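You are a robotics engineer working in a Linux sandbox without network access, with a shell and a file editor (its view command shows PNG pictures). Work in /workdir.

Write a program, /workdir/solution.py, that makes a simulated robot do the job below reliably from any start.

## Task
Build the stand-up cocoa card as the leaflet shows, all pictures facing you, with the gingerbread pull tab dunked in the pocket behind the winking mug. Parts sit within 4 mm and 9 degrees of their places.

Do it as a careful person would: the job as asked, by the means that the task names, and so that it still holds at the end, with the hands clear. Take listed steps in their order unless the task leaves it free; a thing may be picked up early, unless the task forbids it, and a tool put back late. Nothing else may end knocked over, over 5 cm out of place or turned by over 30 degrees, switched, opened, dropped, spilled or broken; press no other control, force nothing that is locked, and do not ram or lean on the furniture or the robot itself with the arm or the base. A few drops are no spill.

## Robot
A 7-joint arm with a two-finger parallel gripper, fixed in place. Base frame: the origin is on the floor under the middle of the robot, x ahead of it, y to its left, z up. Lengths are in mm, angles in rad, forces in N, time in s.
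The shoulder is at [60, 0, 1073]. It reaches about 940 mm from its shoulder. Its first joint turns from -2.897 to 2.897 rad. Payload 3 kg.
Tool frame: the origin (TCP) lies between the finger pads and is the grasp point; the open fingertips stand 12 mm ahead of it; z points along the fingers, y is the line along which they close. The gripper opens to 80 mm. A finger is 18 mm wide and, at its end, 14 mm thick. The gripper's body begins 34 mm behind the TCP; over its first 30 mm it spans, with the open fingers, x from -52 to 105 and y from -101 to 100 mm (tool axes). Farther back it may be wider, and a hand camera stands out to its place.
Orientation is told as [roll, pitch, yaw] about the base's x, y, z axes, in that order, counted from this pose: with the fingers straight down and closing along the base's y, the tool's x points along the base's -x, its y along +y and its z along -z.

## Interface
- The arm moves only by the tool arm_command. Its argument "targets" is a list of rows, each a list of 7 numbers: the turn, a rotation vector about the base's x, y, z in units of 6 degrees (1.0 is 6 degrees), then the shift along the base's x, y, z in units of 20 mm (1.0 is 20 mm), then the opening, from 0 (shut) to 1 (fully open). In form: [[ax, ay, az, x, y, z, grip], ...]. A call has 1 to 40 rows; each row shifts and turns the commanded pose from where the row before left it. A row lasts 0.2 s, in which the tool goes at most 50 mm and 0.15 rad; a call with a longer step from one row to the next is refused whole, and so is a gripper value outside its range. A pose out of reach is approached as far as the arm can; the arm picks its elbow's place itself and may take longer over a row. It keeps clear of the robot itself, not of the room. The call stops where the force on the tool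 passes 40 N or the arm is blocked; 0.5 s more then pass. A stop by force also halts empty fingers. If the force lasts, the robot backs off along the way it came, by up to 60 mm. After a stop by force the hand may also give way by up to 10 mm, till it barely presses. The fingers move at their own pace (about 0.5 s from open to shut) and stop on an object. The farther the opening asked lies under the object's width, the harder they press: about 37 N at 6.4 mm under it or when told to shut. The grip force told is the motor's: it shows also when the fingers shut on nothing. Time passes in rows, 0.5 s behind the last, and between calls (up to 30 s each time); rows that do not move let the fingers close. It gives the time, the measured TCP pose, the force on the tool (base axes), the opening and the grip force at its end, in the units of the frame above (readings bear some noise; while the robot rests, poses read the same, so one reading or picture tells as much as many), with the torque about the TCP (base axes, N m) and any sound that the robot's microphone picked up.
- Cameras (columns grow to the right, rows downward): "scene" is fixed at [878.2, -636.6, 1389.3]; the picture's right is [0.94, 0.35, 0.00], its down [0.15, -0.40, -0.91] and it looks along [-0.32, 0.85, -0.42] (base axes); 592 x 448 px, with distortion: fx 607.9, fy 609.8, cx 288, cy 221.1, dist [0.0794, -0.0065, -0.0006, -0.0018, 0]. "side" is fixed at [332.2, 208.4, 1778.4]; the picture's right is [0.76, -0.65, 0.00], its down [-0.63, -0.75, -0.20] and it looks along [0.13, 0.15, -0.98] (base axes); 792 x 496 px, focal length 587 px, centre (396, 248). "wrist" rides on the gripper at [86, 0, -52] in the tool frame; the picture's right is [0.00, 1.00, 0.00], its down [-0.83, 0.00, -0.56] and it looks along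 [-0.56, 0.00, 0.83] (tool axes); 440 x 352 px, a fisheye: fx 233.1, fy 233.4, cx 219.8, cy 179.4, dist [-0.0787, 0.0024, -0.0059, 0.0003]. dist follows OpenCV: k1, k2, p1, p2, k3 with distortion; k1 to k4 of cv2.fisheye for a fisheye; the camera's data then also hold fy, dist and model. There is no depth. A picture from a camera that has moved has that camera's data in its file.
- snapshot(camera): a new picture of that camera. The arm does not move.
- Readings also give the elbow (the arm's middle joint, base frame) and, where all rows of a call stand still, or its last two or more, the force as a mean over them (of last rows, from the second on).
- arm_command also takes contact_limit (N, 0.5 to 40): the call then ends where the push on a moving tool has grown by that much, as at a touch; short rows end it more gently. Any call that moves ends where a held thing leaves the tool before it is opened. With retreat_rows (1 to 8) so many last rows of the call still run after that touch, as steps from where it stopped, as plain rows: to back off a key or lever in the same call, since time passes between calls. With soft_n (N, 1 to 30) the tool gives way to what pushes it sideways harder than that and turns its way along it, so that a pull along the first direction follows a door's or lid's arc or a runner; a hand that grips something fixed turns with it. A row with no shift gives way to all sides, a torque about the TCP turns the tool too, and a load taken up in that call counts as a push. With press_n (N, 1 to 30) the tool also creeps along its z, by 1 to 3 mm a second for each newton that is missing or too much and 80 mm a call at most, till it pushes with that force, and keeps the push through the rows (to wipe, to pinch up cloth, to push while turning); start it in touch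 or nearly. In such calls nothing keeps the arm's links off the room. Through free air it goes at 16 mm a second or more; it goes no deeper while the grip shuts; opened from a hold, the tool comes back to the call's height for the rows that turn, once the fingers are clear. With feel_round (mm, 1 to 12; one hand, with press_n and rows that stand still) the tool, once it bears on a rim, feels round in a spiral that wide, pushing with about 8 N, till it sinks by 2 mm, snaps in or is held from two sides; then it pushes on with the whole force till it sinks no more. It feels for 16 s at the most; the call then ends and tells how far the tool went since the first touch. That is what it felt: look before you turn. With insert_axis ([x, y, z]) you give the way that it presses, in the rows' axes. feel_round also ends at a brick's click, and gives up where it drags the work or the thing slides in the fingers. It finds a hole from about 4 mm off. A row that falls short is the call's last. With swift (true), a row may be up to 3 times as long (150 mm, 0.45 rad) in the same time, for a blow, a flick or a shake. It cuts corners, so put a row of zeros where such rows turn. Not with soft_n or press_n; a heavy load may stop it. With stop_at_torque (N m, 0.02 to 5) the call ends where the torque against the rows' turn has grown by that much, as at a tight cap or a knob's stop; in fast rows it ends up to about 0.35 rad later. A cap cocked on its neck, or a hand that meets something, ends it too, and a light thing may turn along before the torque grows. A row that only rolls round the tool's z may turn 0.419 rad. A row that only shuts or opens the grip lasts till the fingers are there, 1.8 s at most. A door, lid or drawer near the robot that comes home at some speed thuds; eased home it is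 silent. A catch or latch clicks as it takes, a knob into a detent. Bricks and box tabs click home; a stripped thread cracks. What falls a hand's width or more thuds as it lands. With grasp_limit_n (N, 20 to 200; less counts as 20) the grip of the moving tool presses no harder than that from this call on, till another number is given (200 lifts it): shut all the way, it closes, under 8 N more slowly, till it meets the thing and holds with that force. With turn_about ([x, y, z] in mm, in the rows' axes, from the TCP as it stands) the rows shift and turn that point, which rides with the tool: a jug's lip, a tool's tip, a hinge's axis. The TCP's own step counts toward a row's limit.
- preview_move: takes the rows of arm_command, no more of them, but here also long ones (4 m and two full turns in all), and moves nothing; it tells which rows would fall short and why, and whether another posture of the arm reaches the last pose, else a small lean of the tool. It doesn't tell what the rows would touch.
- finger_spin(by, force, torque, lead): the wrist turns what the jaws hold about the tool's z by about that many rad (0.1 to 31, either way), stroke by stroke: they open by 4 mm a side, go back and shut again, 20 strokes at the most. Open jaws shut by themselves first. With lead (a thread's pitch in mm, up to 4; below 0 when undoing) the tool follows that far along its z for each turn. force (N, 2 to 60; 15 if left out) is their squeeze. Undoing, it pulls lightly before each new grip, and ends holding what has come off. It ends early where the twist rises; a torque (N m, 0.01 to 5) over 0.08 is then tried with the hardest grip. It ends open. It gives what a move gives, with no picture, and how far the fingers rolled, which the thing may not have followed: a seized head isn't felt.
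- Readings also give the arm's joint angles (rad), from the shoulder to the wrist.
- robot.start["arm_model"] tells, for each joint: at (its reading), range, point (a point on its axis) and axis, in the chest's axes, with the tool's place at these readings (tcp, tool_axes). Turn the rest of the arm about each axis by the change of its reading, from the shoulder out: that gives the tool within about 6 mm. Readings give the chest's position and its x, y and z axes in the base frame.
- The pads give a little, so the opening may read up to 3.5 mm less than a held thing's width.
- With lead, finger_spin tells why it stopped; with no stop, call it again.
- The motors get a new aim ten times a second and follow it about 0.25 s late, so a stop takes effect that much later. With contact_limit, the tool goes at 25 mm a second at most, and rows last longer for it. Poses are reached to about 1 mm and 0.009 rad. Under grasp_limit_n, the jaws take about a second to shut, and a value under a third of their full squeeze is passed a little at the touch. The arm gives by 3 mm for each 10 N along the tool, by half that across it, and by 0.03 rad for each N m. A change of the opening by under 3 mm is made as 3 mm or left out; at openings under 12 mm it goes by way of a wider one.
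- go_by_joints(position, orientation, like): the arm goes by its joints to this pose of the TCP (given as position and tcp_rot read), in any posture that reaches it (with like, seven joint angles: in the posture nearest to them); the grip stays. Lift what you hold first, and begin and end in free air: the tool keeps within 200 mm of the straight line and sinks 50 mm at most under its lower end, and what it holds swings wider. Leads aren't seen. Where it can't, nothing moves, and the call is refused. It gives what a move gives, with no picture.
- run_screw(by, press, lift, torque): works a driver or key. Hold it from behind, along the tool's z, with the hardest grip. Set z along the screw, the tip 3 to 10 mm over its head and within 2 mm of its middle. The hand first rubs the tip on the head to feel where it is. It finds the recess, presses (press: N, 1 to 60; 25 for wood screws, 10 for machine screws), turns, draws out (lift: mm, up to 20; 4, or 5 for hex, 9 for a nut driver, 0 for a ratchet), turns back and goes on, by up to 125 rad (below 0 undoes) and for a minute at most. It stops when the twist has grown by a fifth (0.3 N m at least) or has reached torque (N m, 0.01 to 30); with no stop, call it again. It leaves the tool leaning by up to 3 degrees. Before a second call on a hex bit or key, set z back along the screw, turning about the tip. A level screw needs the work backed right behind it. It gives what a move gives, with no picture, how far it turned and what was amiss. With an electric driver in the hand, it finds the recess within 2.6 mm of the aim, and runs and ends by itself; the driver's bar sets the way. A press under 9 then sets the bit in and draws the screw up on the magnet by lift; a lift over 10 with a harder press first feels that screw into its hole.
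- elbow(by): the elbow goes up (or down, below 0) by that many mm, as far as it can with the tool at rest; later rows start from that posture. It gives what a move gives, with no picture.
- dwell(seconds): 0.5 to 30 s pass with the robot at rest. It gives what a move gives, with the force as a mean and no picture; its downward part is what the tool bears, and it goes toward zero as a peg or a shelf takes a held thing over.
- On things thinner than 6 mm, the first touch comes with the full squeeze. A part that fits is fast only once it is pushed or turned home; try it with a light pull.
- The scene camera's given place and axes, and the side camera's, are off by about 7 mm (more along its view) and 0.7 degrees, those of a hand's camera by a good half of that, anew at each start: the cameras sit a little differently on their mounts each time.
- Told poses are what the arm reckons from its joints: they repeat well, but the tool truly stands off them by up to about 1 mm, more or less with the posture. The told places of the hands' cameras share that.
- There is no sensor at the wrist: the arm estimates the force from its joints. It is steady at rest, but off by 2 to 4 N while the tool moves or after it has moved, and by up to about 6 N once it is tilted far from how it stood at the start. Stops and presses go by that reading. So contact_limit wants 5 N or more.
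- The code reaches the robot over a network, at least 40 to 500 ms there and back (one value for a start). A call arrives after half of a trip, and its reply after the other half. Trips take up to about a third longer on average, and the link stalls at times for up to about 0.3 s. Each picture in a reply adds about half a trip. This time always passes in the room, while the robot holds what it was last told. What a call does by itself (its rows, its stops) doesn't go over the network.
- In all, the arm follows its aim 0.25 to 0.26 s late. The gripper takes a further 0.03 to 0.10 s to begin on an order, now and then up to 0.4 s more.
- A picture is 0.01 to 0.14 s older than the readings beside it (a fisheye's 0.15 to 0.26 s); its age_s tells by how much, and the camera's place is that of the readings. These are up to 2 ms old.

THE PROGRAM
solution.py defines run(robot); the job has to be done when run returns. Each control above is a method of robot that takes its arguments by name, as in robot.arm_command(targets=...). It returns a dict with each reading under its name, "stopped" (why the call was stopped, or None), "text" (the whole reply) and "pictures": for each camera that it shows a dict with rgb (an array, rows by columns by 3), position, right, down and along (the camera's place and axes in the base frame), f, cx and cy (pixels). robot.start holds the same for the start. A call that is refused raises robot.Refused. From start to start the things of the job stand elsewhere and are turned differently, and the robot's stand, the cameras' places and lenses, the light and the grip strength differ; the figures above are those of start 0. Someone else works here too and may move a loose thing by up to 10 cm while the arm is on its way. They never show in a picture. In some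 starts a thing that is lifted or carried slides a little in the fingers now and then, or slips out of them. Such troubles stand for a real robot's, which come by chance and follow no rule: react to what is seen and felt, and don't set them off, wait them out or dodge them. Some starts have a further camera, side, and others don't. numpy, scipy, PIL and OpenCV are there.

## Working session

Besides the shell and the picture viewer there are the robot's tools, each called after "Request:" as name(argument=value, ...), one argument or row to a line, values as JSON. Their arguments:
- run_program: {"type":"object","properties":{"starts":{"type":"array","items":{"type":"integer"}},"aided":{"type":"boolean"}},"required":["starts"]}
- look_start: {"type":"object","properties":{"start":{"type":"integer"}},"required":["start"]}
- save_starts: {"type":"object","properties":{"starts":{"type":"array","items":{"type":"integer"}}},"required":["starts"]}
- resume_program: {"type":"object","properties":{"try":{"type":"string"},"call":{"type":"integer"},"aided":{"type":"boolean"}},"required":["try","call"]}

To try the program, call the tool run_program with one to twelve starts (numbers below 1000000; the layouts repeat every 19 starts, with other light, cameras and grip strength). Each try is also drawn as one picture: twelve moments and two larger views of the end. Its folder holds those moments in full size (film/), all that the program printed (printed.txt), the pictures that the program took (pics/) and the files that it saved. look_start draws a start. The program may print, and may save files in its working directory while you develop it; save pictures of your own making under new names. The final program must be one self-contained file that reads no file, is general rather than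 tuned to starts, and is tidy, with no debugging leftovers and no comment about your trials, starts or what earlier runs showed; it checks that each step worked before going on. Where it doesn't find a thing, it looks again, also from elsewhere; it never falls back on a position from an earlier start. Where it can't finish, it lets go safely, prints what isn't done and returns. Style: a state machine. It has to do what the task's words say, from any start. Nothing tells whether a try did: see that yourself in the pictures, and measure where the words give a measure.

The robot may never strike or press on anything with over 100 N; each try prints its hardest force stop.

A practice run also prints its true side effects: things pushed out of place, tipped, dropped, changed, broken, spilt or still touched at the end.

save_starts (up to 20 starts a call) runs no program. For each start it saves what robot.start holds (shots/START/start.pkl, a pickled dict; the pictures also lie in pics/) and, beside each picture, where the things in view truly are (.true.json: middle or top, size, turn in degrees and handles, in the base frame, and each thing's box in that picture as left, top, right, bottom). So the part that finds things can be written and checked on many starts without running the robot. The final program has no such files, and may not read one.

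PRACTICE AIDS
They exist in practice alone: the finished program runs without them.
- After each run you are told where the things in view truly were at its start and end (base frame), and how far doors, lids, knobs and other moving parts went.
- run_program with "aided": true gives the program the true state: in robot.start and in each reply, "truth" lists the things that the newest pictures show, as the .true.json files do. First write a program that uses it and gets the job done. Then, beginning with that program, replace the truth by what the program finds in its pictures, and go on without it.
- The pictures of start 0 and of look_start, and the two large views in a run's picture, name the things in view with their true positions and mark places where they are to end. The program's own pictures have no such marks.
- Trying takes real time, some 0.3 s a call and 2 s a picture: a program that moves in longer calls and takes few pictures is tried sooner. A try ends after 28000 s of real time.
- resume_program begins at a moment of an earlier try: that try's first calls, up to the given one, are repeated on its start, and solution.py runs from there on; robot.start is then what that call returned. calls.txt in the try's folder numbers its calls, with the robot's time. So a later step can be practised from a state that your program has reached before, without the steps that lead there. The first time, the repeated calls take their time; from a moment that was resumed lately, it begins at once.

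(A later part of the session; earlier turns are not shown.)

```bash
cd /workdir && ls && cat dev_cfg.py && wc -l src/*.py && cat src/h_job.py
```

```text
ba.py
bak
build.py
cal4.pkl
cases.pkl
core.py
dev_cfg.py
dev_drop.py
dev_ins.py
dev_log.py
dev_res.py
dev_shots.py
dev_survey.py
dev_trace.py
dev_wig.py
ds.py
ed.py
ends.py
exp5.py
lg.py
lib.py
mkres.py
ortho.py
ov.py
ov2.py
pics
poses.pkl
rp.py
runs
shots
solution.py
src
start0
sv.pkl
t1.py
t10.py
t11.py
t12.py
t13.py
t14.py
t15.py
t16.py
t17.py
t18.py
t19.py
t2.py
t20.py
t21.py
t22.py
t23.py
t24.py
t25.py
t3.py
t4.py
t5.py
t6.py
t7.py
t8.py
t9.py
tb.py
v
x1.py
x2.py
xlib.py
SEED=0;ONBASE=0.15;EARLY=True;PICK=lambda r:range(4)
   18 src/a_head.py
  201 src/b_kit.py
  128 src/c_geom.py
  297 src/d_view.py
  129 src/e_parts.py
  165 src/e_stray.py
   55 src/f_arm.py
  264 src/g_plan.py
  626 src/h_job.py
 1883 total
# --------------------------------------------------------------------------------------------
# The job
# --------------------------------------------------------------------------------------------

class State(Enum):
    LOCATE = auto()     # find the kit
    SURVEY = auto()     # find the parts in their racks
    CHOOSE = auto()     # go on to the leaflet's next step
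    TAKE = auto()       # draw the part out of where it stands
    CARRY = auto()      # bring it over its place
    PUT = auto()        # feel it into its slot or pocket
    HANG = auto()       # hang the banner on the backdrop
    CHECK = auto()      # see whether the part sits
    SEARCH = auto()     # look for a part that has fallen or isn't where it should be
    TOPPLE = auto()     # lay it flat, if it stands so that it can't be taken
    SLIDE = auto()      # slide it till its top stands out over the table's edge
    SCOOP = auto()      # take it there by its faces
    GIVE_UP = auto()    # leave the part and go on without it
    INSPECT = auto()    # look the whole card over
    LEAVE = auto()      # take the hand away
    HALT = auto()       # let go and stop, where the arm can't go on safely
    DONE = auto()


class Stuck(Exception):
    """The step can't be done."""


class Astray(Exception):
    """The kit isn't where it was thought to be."""


class Bumped(Astray):
    """The hand has met something on its way."""


class Slipped(Exception):
    """The part has left the fingers."""


def fits(misfit):
    return misfit is not None and np.linalg.norm(misfit) < 3


class Job:
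    def __init__(self, robot):
        self.arm = Arm(robot)
        self.sight = Sight(invert(self.arm.pose) @ View(robot.start["pictures"]["wrist"]).told)
        self.overviews = []         # the views from above that the kit was found in
        self.parts = leaflet_parts()
        self.named = {part.name: part for part in self.parts}
        self.backdrop = self.named["backdrop"]
        self.placed = []
        self.undone = {}            # why parts were given up, by their names
        self.part = self.goal = self.grip = None
        self.holding = False
        self.drift = np.zeros(6)    # how the tool truly stands off its told pose
        self.trim = np.eye(4)       # what an aim needs on top for the tool truly to get there
        self.tries = Counter()
        self.after_locating = State.SURVEY
        self.headroom = 0.0         # the least height to travel at
        self.last_seen = None       # where to look for the part first
        self.table_edge = None      # the v of the table's front edge

    def attempt(self, what, limit):
        """Counts a try at something. Gives the number of tries before it."""
        self.tries[what] += 1
        if self.tries[what] > limit:
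            raise Stuck(f"{what} didn't work in {limit} tries")
        return self.tries[what] - 1

    # ---- what is where -------------------------------------------------------------------

    @property
    def here(self):
        return invert(self.sight.kit) @ self.arm.pose @ nudge(self.drift)

    @property
    def held(self):
        """The pose of the part in the fingers."""
        return self.here @ invert(self.grip.hold)

    @property
    def waiting(self):
        return [part for part in self.parts if part not in self.placed and part.name not in self.undone]

    def standing(self, *without):
        without += (self.part,) * self.holding
        return [part for part in self.parts if part.foot is not None and part not in without]

    def room(self, *without):
        return Room(self.arm, self.sight.kit, self.standing(*without))

    def holds(self, part):
        return abs(self.arm.width - part.thickness + 0.4) < 1.3

    def home(self, height, aside=(0, 0, 0)):
        """The tool's pose with the held part so high above its goal, along its lean."""
        home = self.part.pose_at(self.goal, self.grip.put_lean)
        return shifted(home @ self.grip.hold, home[:3, 2] * height + aside)

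    @property
    def left(self):
        """How far the held part still has to go down."""
        return (self.here - self.home(0))[2, 3]

    def mouth(self):
        """How far the opening that the part goes into lies off the straight way to its goal."""
        part, host = self.part, self.named.get(self.part.host)
        leading = apply(self.home(part.sunk) @ invert(self.grip.hold), (0, 0, part.lowest))
        if host is None:
            return (self.goal - leading - (0, 0.3, 0)) * (0, 1, 0)
        if part.rides:
            return (apply(host.pose, (0, 0, host.height)) - leading) * (0, 1, 0)
        return (apply(host.pose, (0, 3.5, host.pocket[1][1])) - leading) * (1, 1, 0)

    # ---- moving --------------------------------------------------------------------------

    def go(self, target, opening=None, **options):
        """Goes straight to a pose. Tells whether nothing stopped the tool."""
        arrived = self.arm.move(self.sight.kit @ target @ self.trim, opening, **options)
        if self.holding and not self.holds(self.part):
            raise Slipped
        return arrived

    def shift(self, by, **options):
        aim = invert(self.sight.kit) @ self.arm.aim @ invert(self.trim)
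        return self.go(shifted(aim, by), **options)

    def travel(self, target, opening=None, passing=False):
        """Goes over everything to a pose, or in passing only above it. The opening changes on the way."""
        self.trim, self.drift = np.eye(4), np.zeros(6)
        if abs(hand_yaw(target) - hand_yaw(self.here)) > 150:
            self.travel(hand_pose(blend(self.here, target, 0.5)[:3, 3], yaw=-90), passing=True)
        start = invert(self.sight.kit) @ self.arm.aim
        cargo = (self.part, self.grip.hold) if self.holding else ()
        way = self.room().way(start, target, max(self.arm.width, opening or 0), self.headroom, *cargo)
        for waypoint, previous in zip(way[:2] if passing else way, [start] + way):
            if np.abs(waypoint - previous).max() > 0.02 or waypoint is way[1]:
                if not self.go(waypoint, None if waypoint is way[0] else opening, rest=1):
                    raise Bumped

    def align(self, target, point=(0, 0, 0)):
        """Brings a point that rides with the tool to where it is when the tool is at the target."""
        for gain in (1.0, 0.6, 0.5, 0.5):
            miss = np.abs(apply(self.here, point) - apply(target, point))
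            if (miss < (0.8, 0.4, 1.2)).all():
                break
            self.trim = blend(self.trim, invert(self.here) @ invert(self.sight.kit) @ self.arm.aim, gain)
            self.go(target, rest=1)

    def straddle(self, part, grip):
        """Lowers the open fingers round a standing part. Tells whether they met nothing."""
        stance = part.stance(grip.take_lean)
        tool = stance @ grip.hold
        hover = shifted(tool, stance[:3, 2] * (part.height - grip.hold[2, 3] + 22))
        self.travel(hover, taking_opening(part, grip.take_lean))
        self.note_lean(self.look(), part)
        self.align(hover)
        if not self.go(tool, pace=4, contact_limit=7):
            self.go(hover, pace=6)
            return False
        self.align(tool)
        return True

    def pinch(self):
        """Shuts the fingers, gently on a hollow part. Tells whether they have the part."""
        self.arm.set_grip(0, grasp_limit_n=20 if self.part.thickness > 2 else 200)
        return self.holds(self.part)

    def withdraw(self, part, grip):
        """Opens the fingers and lifts them clear of a standing part."""
        self.holding = False
        self.arm.set_grip(max(self.arm.opening, part.thickness + 9))
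        self.shift((0, 0, part.height - grip.hold[2, 3] + 26), pace=8)

    def steady(self, part, lean):
        """Brings a standing part to a lean, with the fingers loosely round it."""
        room = self.room(part)
        grip = room.plan_grip(part, part.foot)
        if grip is None or not self.straddle(part, grip):
            return
        tool = room.reachable(pose((part.stance(lean) @ grip.hold)[:3, 3], self.here[:3, :3]))
        self.go(tool, pace=3, rest=1)
        self.align(tool)
        askew = abs(np.arcsin(tool[2, 1]) + np.radians(lean))
        self.arm.set_grip(part.thickness + 1.5 + 17 * askew)
        part.lean = lean
        self.withdraw(part, grip)

    def straighten(self, part, lean, play):
        """Steadies a standing part till its top is within some mm of where it is at this lean."""
        for _ in range(3):
            if abs(np.radians(part.lean - lean)) * part.height < play:
                break
            self.steady(part, lean)
            self.look_from_above(part)

    def stroke(self, stroke, press):
        """Does a stroke: pressing lightly on what lies under its start, or pushing from the side."""
        start = stroke.poses[0]
        self.travel(shifted(start, 20 * UP), stroke.opening)
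        if self.go(shifted(start, -8 * press * UP), pace=2, contact_limit=5) != press:
            touch = self.here[2, 3]
            for tool in stroke.poses:
                if press:
                    lift = min(max(touch - start[2, 3], -1.5), touch - tool[2, 3])
                    tool = shifted(tool, (lift - 1.5) * UP)
                if not self.go(tool, pace=2.5, spin=0.05, contact_limit=15 if press else 6):
                    break
        self.shift(20 * UP, pace=5)

    def lose(self, spot):
        """Forgets where the part stands, to look for it round a spot."""
        self.holding, self.part.foot, self.last_seen = False, None, np.array(spot)
        return State.SEARCH

    def let_go(self, lean):
        """Leaves the held part at its goal, at this lean."""
        part, grip = self.part, self.grip
        self.holding = False
        part.stand(self.goal, lean)
        back = (part.pose @ grip.hold - self.home(0))[1, 3]
        if abs(back) > 0.5:
            self.arm.set_grip(part.thickness + 3.5)
            self.shift((0, back + np.sign(back), 0), pace=2, rest=1)
        self.withdraw(part, grip)

    # ---- looking -------------------------------------------------------------------------

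    def look(self):
        """A view from where the tool stands, fitted to the kit."""
        blocks = [part.block(part.pose) for part in self.standing()]
        if self.holding:
            blocks.append(self.part.block(self.held))
        view = self.arm.view()
        view.screens = grown(blocks, 2)
        u, v, _ = self.here[:3, 3]
        if not self.sight.follow(view, at_base=abs(u) < 150 and v > -100):
            raise Astray
        self.drift = view.drift
        return view

    def look_from(self, tool, opening, backwards=(0, 0, 5)):
        """A view from a pose, or from as little farther back as leaves the hand room."""
        room = self.room()
        tool = room.reachable(tool)
        while room.hand_clearance(tool, opening) < 11:
            tool = room.reachable(shifted(tool, backwards))
        self.travel(tool, opening)
        return self.look()

    def look_from_front(self, u, v, z):
        return self.look_from(hand_pose((u, v - 15, z), lean=15, yaw=-90), 80, (0, -3, 5))

    def look_from_above(self, part):
        self.note_lean(self.look_from(hand_pose(part.foot + (-15, -8, part.height + 28)), 40), part)

    def look_round(self, spot):
        """Views of a spot from four sides, from higher than the lost part could stand."""
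        around = ground(np.add(spot[:2], mesh([-60, 0, 60], [-60, 0, 60]))).max()
        above = np.array([spot[0], max(spot[1], BOARD[2] - 20), around + self.part.height + 70])
        yaws = sorted((0, -60, -120, -180), reverse=bool(hand_yaw(self.here) > -90))
        return [self.look_from(hand_pose(above + 20 * turn("z", yaw)[:, 0], yaw=yaw), 80) for yaw in yaws]

    def note_lean(self, view, part):
        lean = None if part.rides or part.loose is not None else measure_lean(self.sight, view, part)
        if lean is not None:
            part.lean = lean
        if part.face is None:
            learn_face(self.sight, part)

    def misfit(self, view, part):
        """How far the part's print is off its place in a view from the front; None if not seen."""
        blocks = [other.block(other.pose) for other in self.standing(part)]
        (du, dz), score = match_face(self.sight, view, part, blocks)
        return np.array([du, 0, dz]) if score > 0.55 else None

    def measure_misfit(self, part):
        """Looks how far the part is off its place: from the front, and if in doubt from elsewhere."""
        misfits = []
        for u, z in ((0, 0), (-25, 15), (25, 30)):
            view = self.look_from_front(*part.foot + (u, 0, z + part.height / 2 + 65))
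            misfits.append(self.misfit(view, part))
            if fits(misfits[-1]):
                break
            self.look_from_above(self.named[part.host] if part.rides else part)
        return min((misfit for misfit in misfits if misfit is not None), key=np.linalg.norm, default=None)

    def to_brink(self):
        """For the lying part: the turn (degrees) and the shift that put its top over the table's edge.

        The wrist can lean far enough there only somewhat to the right of the robot.
        """
        part, lying = self.part, self.part.pose
        askew = np.degrees(np.arctan2(-lying[0, 2], -lying[1, 2]))
        if self.table_edge is None:
            return askew, None
        u, v, _ = apply(lying, part.middle)
        least = min(invert(self.sight.kit)[0, 3] + 130, 115)
        overhang = min(0.68 * (part.height - part.spread(2)[:, 2].mean()), 20)
        top = apply(lying, part.handle)
        return askew, np.array([np.clip(u, least, 115 if v > -165 else 350) - u,
                                self.table_edge - overhang - top[1], 0])

    # ---- states --------------------------------------------------------------------------

    def locate(self):
        """Finds the kit roughly in wide views, then well from above."""
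        sight, arm, first = self.sight, self.arm, not self.overviews
        before = self.attempt("finding the kit", 8)
        if before:
            up = shifted(arm.aim, (0, 0, max(arm.robot.start["position"][2] - arm.aim[2, 3], 0)))
< truncated lines 390-400 >
...irst:
            sight.find_fingers(views)
        yaw = np.degrees(np.arctan2(sight.kit[1, 0], sight.kit[0, 0]))
        sight.kit, _ = search_board(views, [view.told @ nudge(sight.mount_error) for view in views],
                                    sight.kit[:2, 3], 60, sight.kit[2, 3] + np.arange(-60, 61, 5),
                                    yaw + np.arange(-6, 6.1, 1.5), 4)
        if not sight.fit_kit(views, (6, 4, 3, 2), CALIBRATING if first else FINDING_AGAIN):
            return State.LOCATE
        self.overviews = views
        return self.after_locating

    def survey(self):
        """Finds the parts that still stand in the racks."""
        def row(rack, z, offsets, back_off=0, height=112):
            u, v = np.mean(rack[:2]) + aside, np.mean(rack[2:4])
            return rack[0], rack[1], v, z, [self.look_from_front(u + du, v - back_off, height + abs(aside))
                                            for du in offsets]

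        banner = self.named["banner"]
        for aside in (0, 20, -20):
            groups = [([self.backdrop], [row(BACKDROP_RACK, BACKDROP_RACK[5], [0], 65, 150)]),
                      ([part for part in self.parts if not part.long],
                       [row(rack, rack[5], (-55, 55)) for rack in CARD_RACKS]),
                      ([banner], [row(BANNER_BLADE, BANNER_BLADE[5] - banner.sunk, [0], 20)])]
            views = [view for _, rows in groups for *_, row_views in rows for view in row_views]
            for view in views:
                view.drift = np.zeros(6)
            self.sight.fit_kit(self.overviews + views, (5, 4, 3, 2), CALIBRATING)
            for parts, rows in groups:
                find_parts(self.sight, rows, parts)
            if all(part.foot is not None for part in self.parts):
                break
        self.undone.update({part.name: "it wasn't found" for part in self.parts if part.foot is None})
        if self.backdrop in self.waiting:
            self.steady(self.backdrop, -5.0)    # leaning back, it is out of the hand's way
        return State.CHOOSE

    def choose(self):
        if not self.waiting:
            return State.INSPECT
        self.part = self.waiting[0]
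        self.goal = np.array(self.part.place, float)
        if self.part.host in self.undone:
            raise Stuck(f"the {self.part.host} is missing")
        return State.TAKE

    def take(self):
        part, host = self.part, self.named.get(self.part.host)
        self.attempt(f"taking the {part.name}", 10)
        grip = self.grip = self.room(part, part.rides and host).plan_grip(part, self.goal)
        if grip is None and part.loose is not None:
            return State.TOPPLE
        if grip is None:
            raise Stuck("it is out of reach")
        if not self.straddle(part, grip):
            return self.lose(part.foot)
        if not self.pinch():
            self.withdraw(part, grip)
            return self.lose(part.foot)
        gripped = part.stance(grip.take_lean)
        grip.hold = shifted(grip.hold, (invert(gripped) @ self.here - grip.hold)[:3, 3] * (1, 0, 1))
        self.holding = True
        if self.shift(gripped[:3, 2] * (part.sunk + 8), pace=2.5, contact_limit=8):
            return State.CARRY
        self.go(gripped @ grip.hold, pace=2, contact_limit=8)
        self.withdraw(part, grip)
        part.most_lean = np.clip(grip.take_lean - 1, 2, part.most_lean)
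        return State.TAKE if part.loose is None else self.lose(part.foot)

    def carry(self):
        """Goes along a free lane rather than over the other parts, and to the base from its front."""
        over = self.home(self.part.sunk + 9, self.mouth())
        u, v, z = self.here[:3, 3]
        passed = [part for part in self.standing() if 150 < part.foot[0] * np.sign(u) < abs(u) + 40]
        lane = np.clip(min([v] + [part.foot[1] - 0.6 * (part.foot[2] + part.height) for part in passed]), *LANES)
        stops = [(u, lane, self.here), (np.clip(u, -135, 135), lane, self.here), (over[0, 3], LANES[1], over)]
        if self.part is not self.backdrop:
            for u, v, tool in stops[0 if abs(u) > 135 else 2:]:
                self.travel(pose((u, v, self.here[2, 3]), tool[:3, :3]), passing=True)
        self.travel(over)
        return State.HANG if self.part.rides else State.PUT

    def put(self):
        part, grip = self.part, self.grip
        before = self.attempt(f"putting in the {part.name}", 6)
        self.look()
        aside = self.mouth() + ((0, 0, 0), (0, 0, 0), (0, -1.5, 0), (0, 1.5, 0), (2, 0, 0), (-2, 0, 0))[before]
        over = self.home(part.sunk + 9, aside)
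        self.align(over, apply(invert(grip.hold), (0, 0, part.lowest)))
        self.go(self.home(-2, aside), pace=1.5, contact_limit=5)
        touch = self.left
        if touch > 0.4 * part.sunk:
            self.arm.feel_in(-(self.sight.kit @ self.held)[:3, 2])
        if self.left < max(0.65 * part.sunk, touch - 6):
            self.let_go(4.0 if part is self.backdrop else 0.0)
            return State.CHECK
        self.go(shifted(self.here, (0, 0, part.sunk + 9 - self.left)), pace=3, rest=1)
        if part.host is None:
            # It may have slid in the fingers; a touch beside the slot tells how low it hangs.
            beside = aside - (0, 6, 0)
            self.go(self.home(part.sunk + 9, beside), rest=1)
            self.go(self.home(part.sunk - 5, beside), pace=1.5, contact_limit=5)
            grip.hold = shifted(grip.hold, (0, 0, self.left - part.sunk))
            self.go(self.home(part.sunk + 9, beside), pace=3)
        self.go(self.home(part.sunk + 9, self.mouth()), rest=1)
        return State.PUT

    def hang(self):
        """Hooks the banner's longer front over the backdrop, lets that lean on it, and lowers it."""
        part = self.part
        before = self.attempt("hanging the banner", 6)
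        self.look()
        ahead, against = self.mouth() - (0, (1.5, 3, 4.5)[before % 3], 0), self.mouth() + (0, 4, 0)
        self.align(self.home(part.sunk + 9, ahead), apply(invert(self.grip.hold), (0, 0, 0)))
        self.go(self.home(9, ahead), pace=1.5, contact_limit=5)
        touch = self.left
        self.go(self.home(touch + 2.5, ahead), pace=2, rest=1)
        self.go(self.home(touch + 2.5, against), pace=2, rest=1)
        self.go(self.home(-1, against), pace=1.5, contact_limit=6)
        if self.left > max(6.5, touch - 7):
            self.go(self.home(part.sunk + 9, against), pace=4, rest=1)
            self.lean_backdrop_again()
            return State.HANG
        upright = self.home(self.left + 0.5)
        self.go(upright, pace=1.5, rest=1)
        self.align(upright)
        part.stand(self.goal)
        self.backdrop.lean = 0.0
        self.withdraw(part, self.grip)
        return State.CHECK

    def lean_backdrop_again(self):
        """Draws the backdrop's top forward with the held banner, and goes back over it."""
        behind, ahead = (0, 17, 0), (0, 0, 0)
        for height, aside in ((27, behind), (14, behind), (14, ahead), (27, ahead)):
            self.go(self.home(height, aside), pace=3, contact_limit=6)
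        self.backdrop.lean = 6.0
        self.go(self.home(27, self.mouth()), rest=1)

    def check(self):
        part = self.part
        self.arm.set_grip(24)
        self.note_lean(self.look(), part)
        if part.rides:
            self.look_from_above(self.backdrop)
            self.straighten(self.backdrop, 0.0, 3)
        misfit = self.measure_misfit(part)
        if not fits(misfit):
            self.attempt(f"seating the {part.name}", 4)
            if misfit is None:
                return self.lose(part.foot)
            part.stand(part.foot + misfit, part.lean)
            return State.TAKE
        if part.host is None:
            self.straighten(part, 5.0 if part is self.backdrop else 0.0, 6)
        self.placed.append(part)
        return State.CHOOSE

    def search(self):
        """Looks round where the part was last, then all over the board, and decides how to take it."""
        part, part.foot = self.part, None
        self.attempt(f"picking up the {part.name}", 14)
        elsewhere = sorted(mesh([-260, -90, 90, 260], [-150, 0], [0]).reshape(-1, 3),
                           key=lambda spot: np.linalg.norm(spot - self.last_seen))
        for spot in [self.last_seen] + elsewhere:
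            views = self.look_round(spot)
            where, evidence = find_loose(Scene(self.sight, views, self.standing()), part, spot, 110)
            if evidence > 0.25:
                break
        else:
            raise Stuck("it fell and wasn't found")
        self.last_seen = apply(where, part.middle)
        if np.linalg.norm((self.last_seen - spot)[:2]) > 50:
            return State.SEARCH
        part.lie(where)
        if np.abs(apply(where, part.rim()) - part.rim() - self.goal).max() < 2.5:
            part.stand(self.goal, part.lean)
            return State.CHECK
        if abs(part.lean) < 40:
            return State.TAKE if where[2, 2] > 0.7 else State.TOPPLE
        over_table = [view for view in views if self.sight.camera(view)[1, 3] > APRON[2] + 10]
        self.table_edge = find_table_edge(self.sight, over_table, self.last_seen[0]) if spot[1] < -125 else None
        askew, shift = self.to_brink()
        ready = shift is not None and abs(askew) < 10 and shift[0] < 15 and -2.5 < shift[1] < 4
        return State.SCOOP if ready else State.SLIDE

    def topple(self):
        stroke = self.room(self.part).plan_topple(self.part)
        if stroke is None:
            raise Stuck("it fell where the hand has no room")
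        self.stroke(stroke, press=False)
        return self.lose(stroke.poses[-1][:3, 3])

    def slide(self):
        """Draws the part out into the open, turns its top towards the table's edge, and draws it there."""
        part, room, stroke = self.part, self.room(self.part), None
        middle = apply(part.pose, part.middle)
        askew, shift = self.to_brink()
        if shift is None or abs(askew) > 9:
            on_table = shift is not None and middle[1] < BOARD[2]
            shift = np.r_[(np.clip(middle[0], -60, 60), self.table_edge + 20) if on_table else CLEARING, 0]
            shift[:2] -= middle[:2]
            if np.linalg.norm(shift) < 40 and abs(part.lean) > 70:
                stroke = room.plan_twist(part, shift, askew)
        elif shift[1] < -25:
            shift[1] += 4   # it may skid as it drops off the board
        stroke = stroke or room.plan_drag(part, shift) or room.plan_drag(part, unit(shift) * 30, step=15)
        if stroke is None:
            raise Stuck("it fell where the hand has no room")
        self.stroke(stroke, press=True)
        return self.lose(middle + stroke.shift)

    def scoop(self):
        """Puts one finger under the overhanging top, lifts that till the part lies along it, and grips."""
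        part, lying, opening = self.part, self.part.pose, self.part.thickness + 28
        rotation = hand_pose((0, 0, 0), lean=60, yaw=-180)[:3, :3]
        _, across, along = rotation.T
        top, tail = apply(lying, [part.handle, (0, np.mean(part.faces), part.lowest)])
        depth = min((self.table_edge - top[1] + 2) / along[1], 19)
        under = pose(top - (part.thickness / 2 + 3) * UP + across * opening / 2 + along * (depth - FINGERTIP), rotation)
        self.travel(shifted(under, (0, -35, 60)), opening)
        self.go(shifted(under, (0, -35, 0)), pace=10)
        if not self.go(under, pace=2, contact_limit=5):
            self.shift((0, -1.5, 0))
        depth += (self.here - under)[1, 3] / along[1]
        rise = (tail - top)[2] - (part.height - part.lowest) * along[2] + 4 - across[2] * (opening - part.thickness) / 2
        self.shift(rise * UP, pace=2, contact_limit=8)
        if not self.pinch():
            self.arm.set_grip(opening)
            self.shift(-rise * UP, pace=2, contact_limit=5)
            self.shift((0, -35, 0), pace=3)
            return self.lose(top)
        raised = Rotation.align_vectors([across], [lying[:3, 1] * np.sign(lying[2, 1])])[0].as_matrix() @ lying[:3, :3]
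        self.grip = Grip(pose(part.handle + (FINGERTIP - depth) * UP, raised.T @ rotation), 0.0, 0.0)
        self.holding = True
        self.shift(50 * UP, pace=6)
        return State.CARRY

    def give_up(self):
        """Sets a held part down in the clearing."""
        if self.holding:
            self.travel(pose((*CLEARING, 40)) @ self.grip.hold)
            self.shift(-45 * UP, pace=2, contact_limit=5)
            self.withdraw(self.part, self.grip)
            self.part.lie(self.held @ pose(-26 * UP))
        return State.CHOOSE

    def inspect(self):
        """Sets the backdrop upright and looks whether every part still sits."""
        self.part = None
        if self.backdrop in self.placed:
            self.look_from_above(self.backdrop)
            self.straighten(self.backdrop, 0.0, 3)
        views = [self.look_from_front(u, -10, 150) for u in (-70, 0, 70)]
        for part in self.placed:
            view = min(views, key=lambda view: abs(self.sight.camera(view)[0, 3] - part.foot[0]))
            if not fits(self.misfit(view, part)) and not fits(self.measure_misfit(part)):
                self.undone[part.name] = "it wasn't seen to sit at its place"
        return State.LEAVE

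    def leave(self):
        self.travel(hand_pose((*CLEARING, 230)), 40)
        return State.DONE

    def halt(self):
        arm = self.arm
        if self.holding:
            arm.move(shifted(arm.aim, -200 * UP), pace=5, contact_limit=5)
            arm.set_grip(self.part.thickness + 12)
        arm.move(shifted(arm.aim, max(arm.robot.start["position"][2] - arm.aim[2, 3], 0) * UP), pace=10)
        self.undone.update({part.name: "the arm couldn't go on safely" for part in self.waiting})
        return State.DONE

    def step(self, state):
        """Does what a state asks, and gives the next one."""
        try:
            return getattr(self, state.name.lower())()
        except Slipped:
            return self.lose(self.here[:3, 3]) if self.part in self.waiting else State.CHOOSE
        except Astray as trouble:
            if isinstance(trouble, Bumped):
                self.tries["bumps"] += 1
                self.headroom = self.here[2, 3] + 40
            if self.holding and state is not State.GIVE_UP:
                state = State.CARRY
            self.after_locating = State.SEARCH if state in (State.TOPPLE, State.SLIDE, State.SCOOP) else state
            return State.HALT if self.tries["bumps"] > 2 else State.LOCATE
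        except Stuck as reason:
            if state is State.LOCATE:
                return State.HALT
            self.undone[self.part.name] = reason
            return State.GIVE_UP

    def run(self):
        state = State.LOCATE
        while state is not State.DONE:
            state = self.step(state)
        for name, reason in self.undone.items():
            print(f"Not done: the {name} ({reason}).")


def run(robot):
    Job(robot).run()
```

```bash
cd /workdir && cat src/a_head.py src/b_kit.py src/c_geom.py
```

```text
"""Builds the stand-up cocoa card as its leaflet shows.

Places are told in the kit's frame, in mm: the origin lies on the green board under the middle
of the stepped base, u runs to the right as one faces the card, v runs away, z up. Poses are
4 x 4 matrices. Where the kit stands, and where each part stands in it, is found in pictures.
"""
import itertools
from collections import Counter
from dataclasses import dataclass
from enum import Enum, auto

import cv2
import numpy as np
from scipy.ndimage import gaussian_filter, gaussian_filter1d
from scipy.optimize import linear_sum_assignment, linprog
from scipy.spatial import cKDTree
from scipy.spatial.transform import Rotation

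# --------------------------------------------------------------------------------------------
# The kit's make. Blocks are (u from, u to, v from, v to, z from, z to).
# --------------------------------------------------------------------------------------------

BOARD = (-389.2, 389.2, -194.5, 114.5, -11, 0)
APRON = (-430, 430, -238, 155, -11, -11)    # the table round the board
TIERS = [(-114.5, 114.5, -51.2, -24.5, 0, 14), (-114.5, 114.5, -24.5, 2.4, 0, 28),
         (-114.5, 114.5, 2.4, 51.2, 0, 42)]
BRACKETS = [(u - 14, u + 14, v - 14, v + 14, 0, 7) for u in (-113, 113) for v in (-49, 49)]
CARD_RACKS = [(-375, -155, -161.2, -138.8, 0, 13), (-375, -155, -81.2, -58.8, 0, 13),
              (155, 375, -96.2, -73.8, 0, 13), (155, 375, -161.2, -138.8, 0, 13)]
BACKDROP_RACK = (-375, -145, 23.8, 46.2, 0, 13)
BANNER_STAND = (200, 300, -5, 15, 0, 5.4)
BANNER_BLADE = (200, 300, 4, 6, 0, 40)
FIXTURES = np.array(TIERS + BRACKETS + CARD_RACKS + [BACKDROP_RACK, BANNER_STAND, BANNER_BLADE])
LANES = (-178, -114)        # the v of the free lanes before and between the card racks
CLEARING = (0.0, -158.0)    # the middle of the free board before the base

# The base's slots: the middle (u, v, z) and half of the length.
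SLOTS = [(-72, -38, 14, 6.1), (-4, -38, 14, 6.2), (68, -38, 14, 7.2),
         (-97, -11, 28, 6.3), (-48, -11, 28, 9), (20, -11, 28, 9), (100, -11, 28, 6.3),
         (-80, 16, 42, 12), (-12, 16, 42, 12), (56, 16, 42, 12), (97, 16, 42, 6.2),
         (-70, 43, 42, 15), (70, 43, 42, 15)]

# The shares of red and of green in each printed colour.
COLOURS = {"red": (0.68, 0.16), "pink": (0.54, 0.24), "brown": (0.51, 0.31), "green": (0.38, 0.47),
           "blue": (0.15, 0.39), "pale": (0.38, 0.34), "dull": (0.44, 0.30)}


@dataclass(eq=False)
class Part:
    """A flat part. Its own frame has its origin at the middle of the shoulder it stands on."""
    name: str
    place: tuple                # where the leaflet puts the shoulder
    outline: list               # (u, z) corners
    spots: list                 # (colour, u, z) of the print, to tell the part by
    shoulder: float             # half of the width just above the shoulder
    sunk: float = 9.5           # how deep it goes into, or over, what holds it
    pivot: float = -4.7         # the height about which it rocks there
    most_lean: float = 5.0      # the most that it may be leaned there without jamming
    host: str = None            # the part that holds it, if the base doesn't
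    faces: tuple = (-1, 1)      # v of its front and back where it is gripped
    pocket: list = None         # the outline of a pocket on its back
    foot: np.ndarray = None     # where the shoulder is now
    lean: float = 0.0           # degrees, top towards the viewer
    loose: np.ndarray = None    # its pose, if it was found out of its seat
    portrait: object = None     # the view that it was found in
    face: tuple = None          # its print as that view shows it, and where it does

    def pose_at(self, foot, lean):
        pivot = np.array([0, 0, self.pivot])
        return pose(foot + pivot, turn("x", lean)) @ pose(-pivot)

    def stance(self, lean):
        """Its pose where it stands, rocked to a lean."""
        if self.loose is None:
            return self.pose_at(self.foot, lean)
        hinge, axis = apply(self.loose, (0, 0, self.lowest)), np.cross(self.loose[:3, 1], UP)
        swing = Rotation.from_rotvec(unit(axis) * np.radians(lean - self.lean)).as_matrix()
        return pose(hinge, swing) @ pose(-hinge) @ self.loose

    def stand(self, foot, lean=0.0):
        self.foot, self.lean, self.loose = np.array(foot, float), lean, None

    def lie(self, where):
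        self.foot, self.lean, self.loose = where[:3, 3], np.degrees(np.arcsin(where[2, 1])), where

    @property
    def pose(self):
        return self.stance(self.lean)

    @property
    def bounds(self):
        return np.min(self.outline, axis=0), np.max(self.outline, axis=0)

    @property
    def height(self):
        return self.bounds[1][1]

    @property
    def thickness(self):
        return self.faces[1] - self.faces[0]

    @property
    def sheet(self):
        """The v of its printed sheet."""
        return self.faces[0] + 1

    @property
    def lowest(self):
        """The z of its lowest edge."""
        return 0.0 if self.rides else -9.5

    @property
    def long(self):
        return self.shoulder > 20

    @property
    def rides(self):
        """Whether it sits over what holds it rather than in it."""
        return self.pivot > 0

    @property
    def tab(self):
        """Half of the width of what it has below its shoulder."""
        halves = [half for *place, half in SLOTS if tuple(place) == self.place]
        return 0.0 if self.long else (halves + [self.shoulder])[0]

    @property
    def middle(self):
        low, high = self.bounds
        return np.array([(low[0] + high[0]) / 2, 0, (self.lowest + high[1]) / 2])

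    @property
    def handle(self):
        """The middle of its top edge."""
        points = self.spread(2)
        return np.array([points[points[:, 2] > self.height - 12, 0].mean(), np.mean(self.faces), self.height])

    def covers(self, spots, outline=None):
        """Which of these (u, z) lie on the part, or within an outline on it."""
        low, high = self.bounds
        mask = np.zeros(np.ceil((high - low) * 2 + 3).astype(int)[::-1], np.uint8)
        cv2.fillPoly(mask, [np.round(((outline or self.outline) - low) * 2 + 1).astype(np.int32)], 1)
        cell = np.clip(np.round((spots - low) * 2 + 1), 0, np.array(mask.shape[::-1]) - 1)
        return mask[cell[..., 1].astype(int), cell[..., 0].astype(int)] > 0

    def rim(self):
        """Points along the outline, in the part's frame."""
        corners = np.insert(np.array(self.outline, float), 1, 0, axis=1)
        return np.vstack([np.linspace(a, b, int(np.linalg.norm(b - a) / 2) + 1, endpoint=False)
                          for a, b in zip(corners, np.roll(corners, -1, axis=0))])

    def spread(self, spacing):
        """Points evenly over its sheet, with the tab, in its own frame."""
        low, high = self.bounds
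        points = mesh(np.arange(low[0] + spacing / 2, high[0], spacing), [self.sheet],
                      np.arange(self.lowest + spacing / 2, high[1], spacing)).reshape(-1, 3)
        return points[np.where(points[:, 2] < 0, np.abs(points[:, 0]) < self.tab, self.covers(points[:, ::2]))]

    def points(self):
        """Points all over the part, in its own frame."""
        points = np.vstack([self.rim(), self.spread(8) * (1, 0, 1)])
        return np.vstack([points + (0, v, 0) for v in {self.sheet, self.faces[1] - 1}])

    def block(self, where):
        """A block round the part at a pose."""
        points = apply(where, self.points())
        return grown(np.column_stack([points.min(axis=0), points.max(axis=0)]), 1)[0]


def leaflet_parts():
    """The parts, in the order of the leaflet's steps."""
    def mirrored(right):
        return right + [(-u, z) for u, z in reversed(right)]

    figure = [(9, 0), (6, 12), (10, 15), (10, 19), (6, 21), (6.5, 26)]
    cane = [(9, 0), (9, 4), (4, 5), (4, 40), (1, 46), (-5, 48), (-11, 46), (-14, 39), (-10, 33),
            (-4, 33), (-4, 5), (-9, 4), (-9, 0)]
    cane_spots = [("pale", -6, 2), ("pale", 6, 2), ("dull", 0, 20), ("pink", -7, 42)]
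    mug = [(-19, 35), (-26, 31), (-26, 21), (-24, 16), (-18, 13), (-17, 4), (-14, 0), (14, 0), (19, 5)]
    return [
        Part("gingerbread man", (-72, -38, 14), mirrored(figure + [(3, 30)]),
             [("brown", -3, 9), ("brown", 3, 9), ("brown", -1, 25), ("brown", 2, 25)], 9),
        Part("tree biscuit", (-4, -38, 14),
             [(9, 0), (9, 4), (15, 10), (6, 26), (-2, 35), (-8, 26), (-12.5, 5), (-9, 4), (-9, 0)],
             [("green", 0, 9), ("green", -1, 15), ("green", -1, 20), ("brown", 9, 10)], 9),
        Part("gingerbread girl", (68, -38, 14), mirrored(figure + [(5, 32)]),
             [("brown", -3, 9), ("brown", 3, 9), ("pink", -1, 28.5), ("pink", 4, 28)], 9.8),
        Part("snowflake cup", (-48, -11, 28),
             [(11, 0), (11, 5), (19, 9), (21, 18), (15, 34), (8, 39), (-6, 41), (-17, 40), (-22, 35),
              (-20, 12), (-11, 2), (-11, 0)],
             [("red", -15, 20), ("red", 5, 18), ("red", 2, 9), ("brown", -10, 31)], 12),
        Part("marshmallow cup", (20, -11, 28),
             [(11, 0), (11, 5), (20, 9), (22, 18), (17, 34), (9, 39), (-6, 41), (-19, 40), (-24, 35),
              (-21, 12), (-11, 2), (-11, 0)],
             [("green", -14, 17), ("green", 6, 17), ("green", -3, 7), ("red", -4, 17)], 12),
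        Part("left candy cane", (-97, -11, 28), cane, cane_spots, 9),
        Part("right candy cane", (100, -11, 28), cane, cane_spots, 9),
        Part("cream topped mug", (-80, 16, 42),
             mug + [(19, 43), (4, 47), (-2, 56), (-8, 47), (-20, 41)],
             [("green", -8, 8), ("green", 8, 12), ("red", 6, 23), ("pale", -1, 42)], 15),
        Part("dotted mug", (-12, 16, 42), mug + [(19, 42), (10, 46), (-8, 47), (-18, 43)],
             [("blue", -6, 17), ("blue", 5, 17), ("blue", 0, 7), ("brown", 0, 36)], 15),
        Part("winking mug", (56, 16, 42), mug + [(20, 43), (10, 47), (-8, 48), (-19, 44)],
             [("red", -10, 10), ("red", 10, 10), ("red", 12, 28), ("brown", 0, 39)], 15,
             most_lean=2.0, faces=(-1, 7.2), pocket=mirrored([(14, 6), (14, 38)])),
        Part("pull tab", (56, 19.5, 57.5), mirrored([(8.5, 0), (8.5, 70)]),
             [("red", 0, 7), ("red", 0, 20), ("brown", 0, 41), ("brown", 0, 49)], 8.5,
             sunk=32, host="winking mug"),
        Part("speech bubble", (97, 16, 42),
             mirrored([(9, 0), (9, 4), (3, 5), (3, 46), (12, 47), (15, 52), (15, 66), (10, 70)]),
             [("pale", 0, 14), ("pale", 0, 30), ("pale", -10, 62), ("pale", 10, 62)], 9),
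        Part("backdrop", (0, 43, 42), mirrored([(114.3, 0), (114.3, 91.5)]),
             [("red", u, 12) for u in (-100, -50, 0, 50, 100)], 114.3),
        Part("banner", (-52, 43.4, 115.5), mirrored([(55, 0), (55, 20)]),
             [("dull", u, 3) for u in (-48, -24, 0, 24, 48)], 55,
             sunk=18, pivot=12, most_lean=6.0, host="backdrop", faces=(-3.5, 3.5)),
    ]


# --------------------------------------------------------------------------------------------
# Geometry
# --------------------------------------------------------------------------------------------

invert = np.linalg.inv
UP = np.array([0, 0, 1.0])
FINGERTIP = 11.3    # how far the fingertips stand ahead of the tool's origin
FINGERTIPS = np.array([(x, y, FINGERTIP) for x in (-9, 9) for y in (-14, 14)])  # their corners, shut


def unit(vector):
    return np.asarray(vector) / (np.linalg.norm(vector) + 1e-9)


def pose(position=(0, 0, 0), rotation=np.eye(3)):
    matrix = np.eye(4)
    matrix[:3, :3], matrix[:3, 3] = rotation, position
    return matrix


def turn(axis, degrees):
    return Rotation.from_euler(axis, degrees, degrees=True).as_matrix()


def nudge(change):
    """The pose of a small shift (mm) and turn (mrad)."""
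    return pose(change[:3], Rotation.from_rotvec(np.asarray(change[3:]) / 1000).as_matrix())


def apply(matrix, points):
    return np.asarray(points) @ matrix[:3, :3].T + matrix[:3, 3]


def shifted(matrix, by):
    return pose(by) @ matrix


def blend(start, end, share):
    swing = Rotation.from_matrix(end[:3, :3] @ start[:3, :3].T).as_rotvec()
    return pose(start[:3, 3] + share * (end - start)[:3, 3],
                Rotation.from_rotvec(share * swing).as_matrix() @ start[:3, :3])


def mesh(*axes):
    return np.stack(np.meshgrid(*axes, indexing="ij"), axis=-1).astype(float)


def hand_pose(position, tilt=0.0, lean=0.0, yaw=0.0):
    """Fingers down and closing along v, the camera on the right (at yaw -90, in front).

    Tilt swings the hand to the left of its fingertips, lean swings it towards the viewer.
    """
    return pose(position, turn("zyx", [yaw, -tilt, lean]) @ np.diag([1.0, -1.0, -1.0]))


def hand_yaw(tool):
    """The hand's yaw, counted so that the middle of the wrist's range is at -90."""
    return (np.degrees(np.arctan2(tool[1, 0], tool[0, 0])) + 270) % 360 - 270


def touching(point, rotation):
    """The tool's pose that puts the lowest edge of the shut fingertips at a point."""
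    corners = FINGERTIPS @ rotation.T
    return pose(point - corners[corners[:, 2] < corners[:, 2].min() + 1].mean(axis=0), rotation)


def hand_blocks(opening):
    """Blocks round the fingers, the body and the camera's housing, in the tool's frame."""
    half = opening / 2
    fingers = []
    for x, inner, outer, back, front in ((9, 0, 14, -7, 12), (10, 0, 20, -14, -7),
                                         (11, 8, 26, -34, -14)):
        fingers += [(-x, x, half + inner, half + outer, back, front),
                    (-x, x, -half - outer, -half - inner, back, front)]
    body = [(-32, 32, -101, 101, -100, -34), (-52, 0, -40, 40, -130, -34)]
    return np.array(fingers + body + [(30, 108, -25, 25, -100, -34)], float)


def grown(blocks, by):
    return np.reshape(blocks, (-1, 6)) + np.tile([-by, by], 3)


def hidden(points, eye, blocks):
    """Which points have one of the blocks between them and the eye."""
    way = eye - points
    way[np.abs(way) < 1e-9] = 1e-9
    near = (blocks[None, :, 0::2] - points[:, None]) / way[:, None]
    far = (blocks[None, :, 1::2] - points[:, None]) / way[:, None]
    enters, leaves = np.minimum(near, far).max(axis=2), np.maximum(near, far).min(axis=2)
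    return ((enters < leaves) & (leaves > 0.002) & (enters < 1)).any(axis=1)


def gap(points, blocks):
    """The least distance from the points to the blocks; below zero where one lies inside."""
    if not len(points):
        return np.inf
    beyond = np.maximum(blocks[None, :, 0::2] - points[:, None],
                        points[:, None] - blocks[None, :, 1::2])
    return (np.linalg.norm(np.maximum(beyond, 0), axis=2)
            + np.minimum(beyond.max(axis=2), 0)).min()


def relief():
    """The height of the table, the board and its fixtures at each mm, from (-500, -500) on."""
    heights = np.full((1001, 1001), float(BOARD[4]))
    for left, right, front, back, _, top in np.vstack([BOARD, FIXTURES]) + (500, 500, 500, 500, 0, 0):
        cells = heights[round(left):round(right) + 1, round(front):round(back) + 1]
        np.maximum(cells, top, out=cells)
    return heights


RELIEF = relief()


def ground(points):
    """The height of what lies under the points."""
    cells = np.clip(np.round(np.asarray(points)[..., :2]).astype(int) + 500, 0, 1000)
    return RELIEF[cells[..., 0], cells[..., 1]]


def summit(values, index):
    """The index of a peak, refined by the parabola through its neighbours (along the last axis)."""
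    index = np.clip(index, 1, values.shape[-1] - 2)
    before, at, after = (np.take_along_axis(values, np.asarray(index + k)[..., None], -1)[..., 0]
                         for k in (-1, 0, 1))
    return index + np.clip((before - after) / (2 * np.minimum(before - 2 * at + after, -1e-9)), -1, 1)
```

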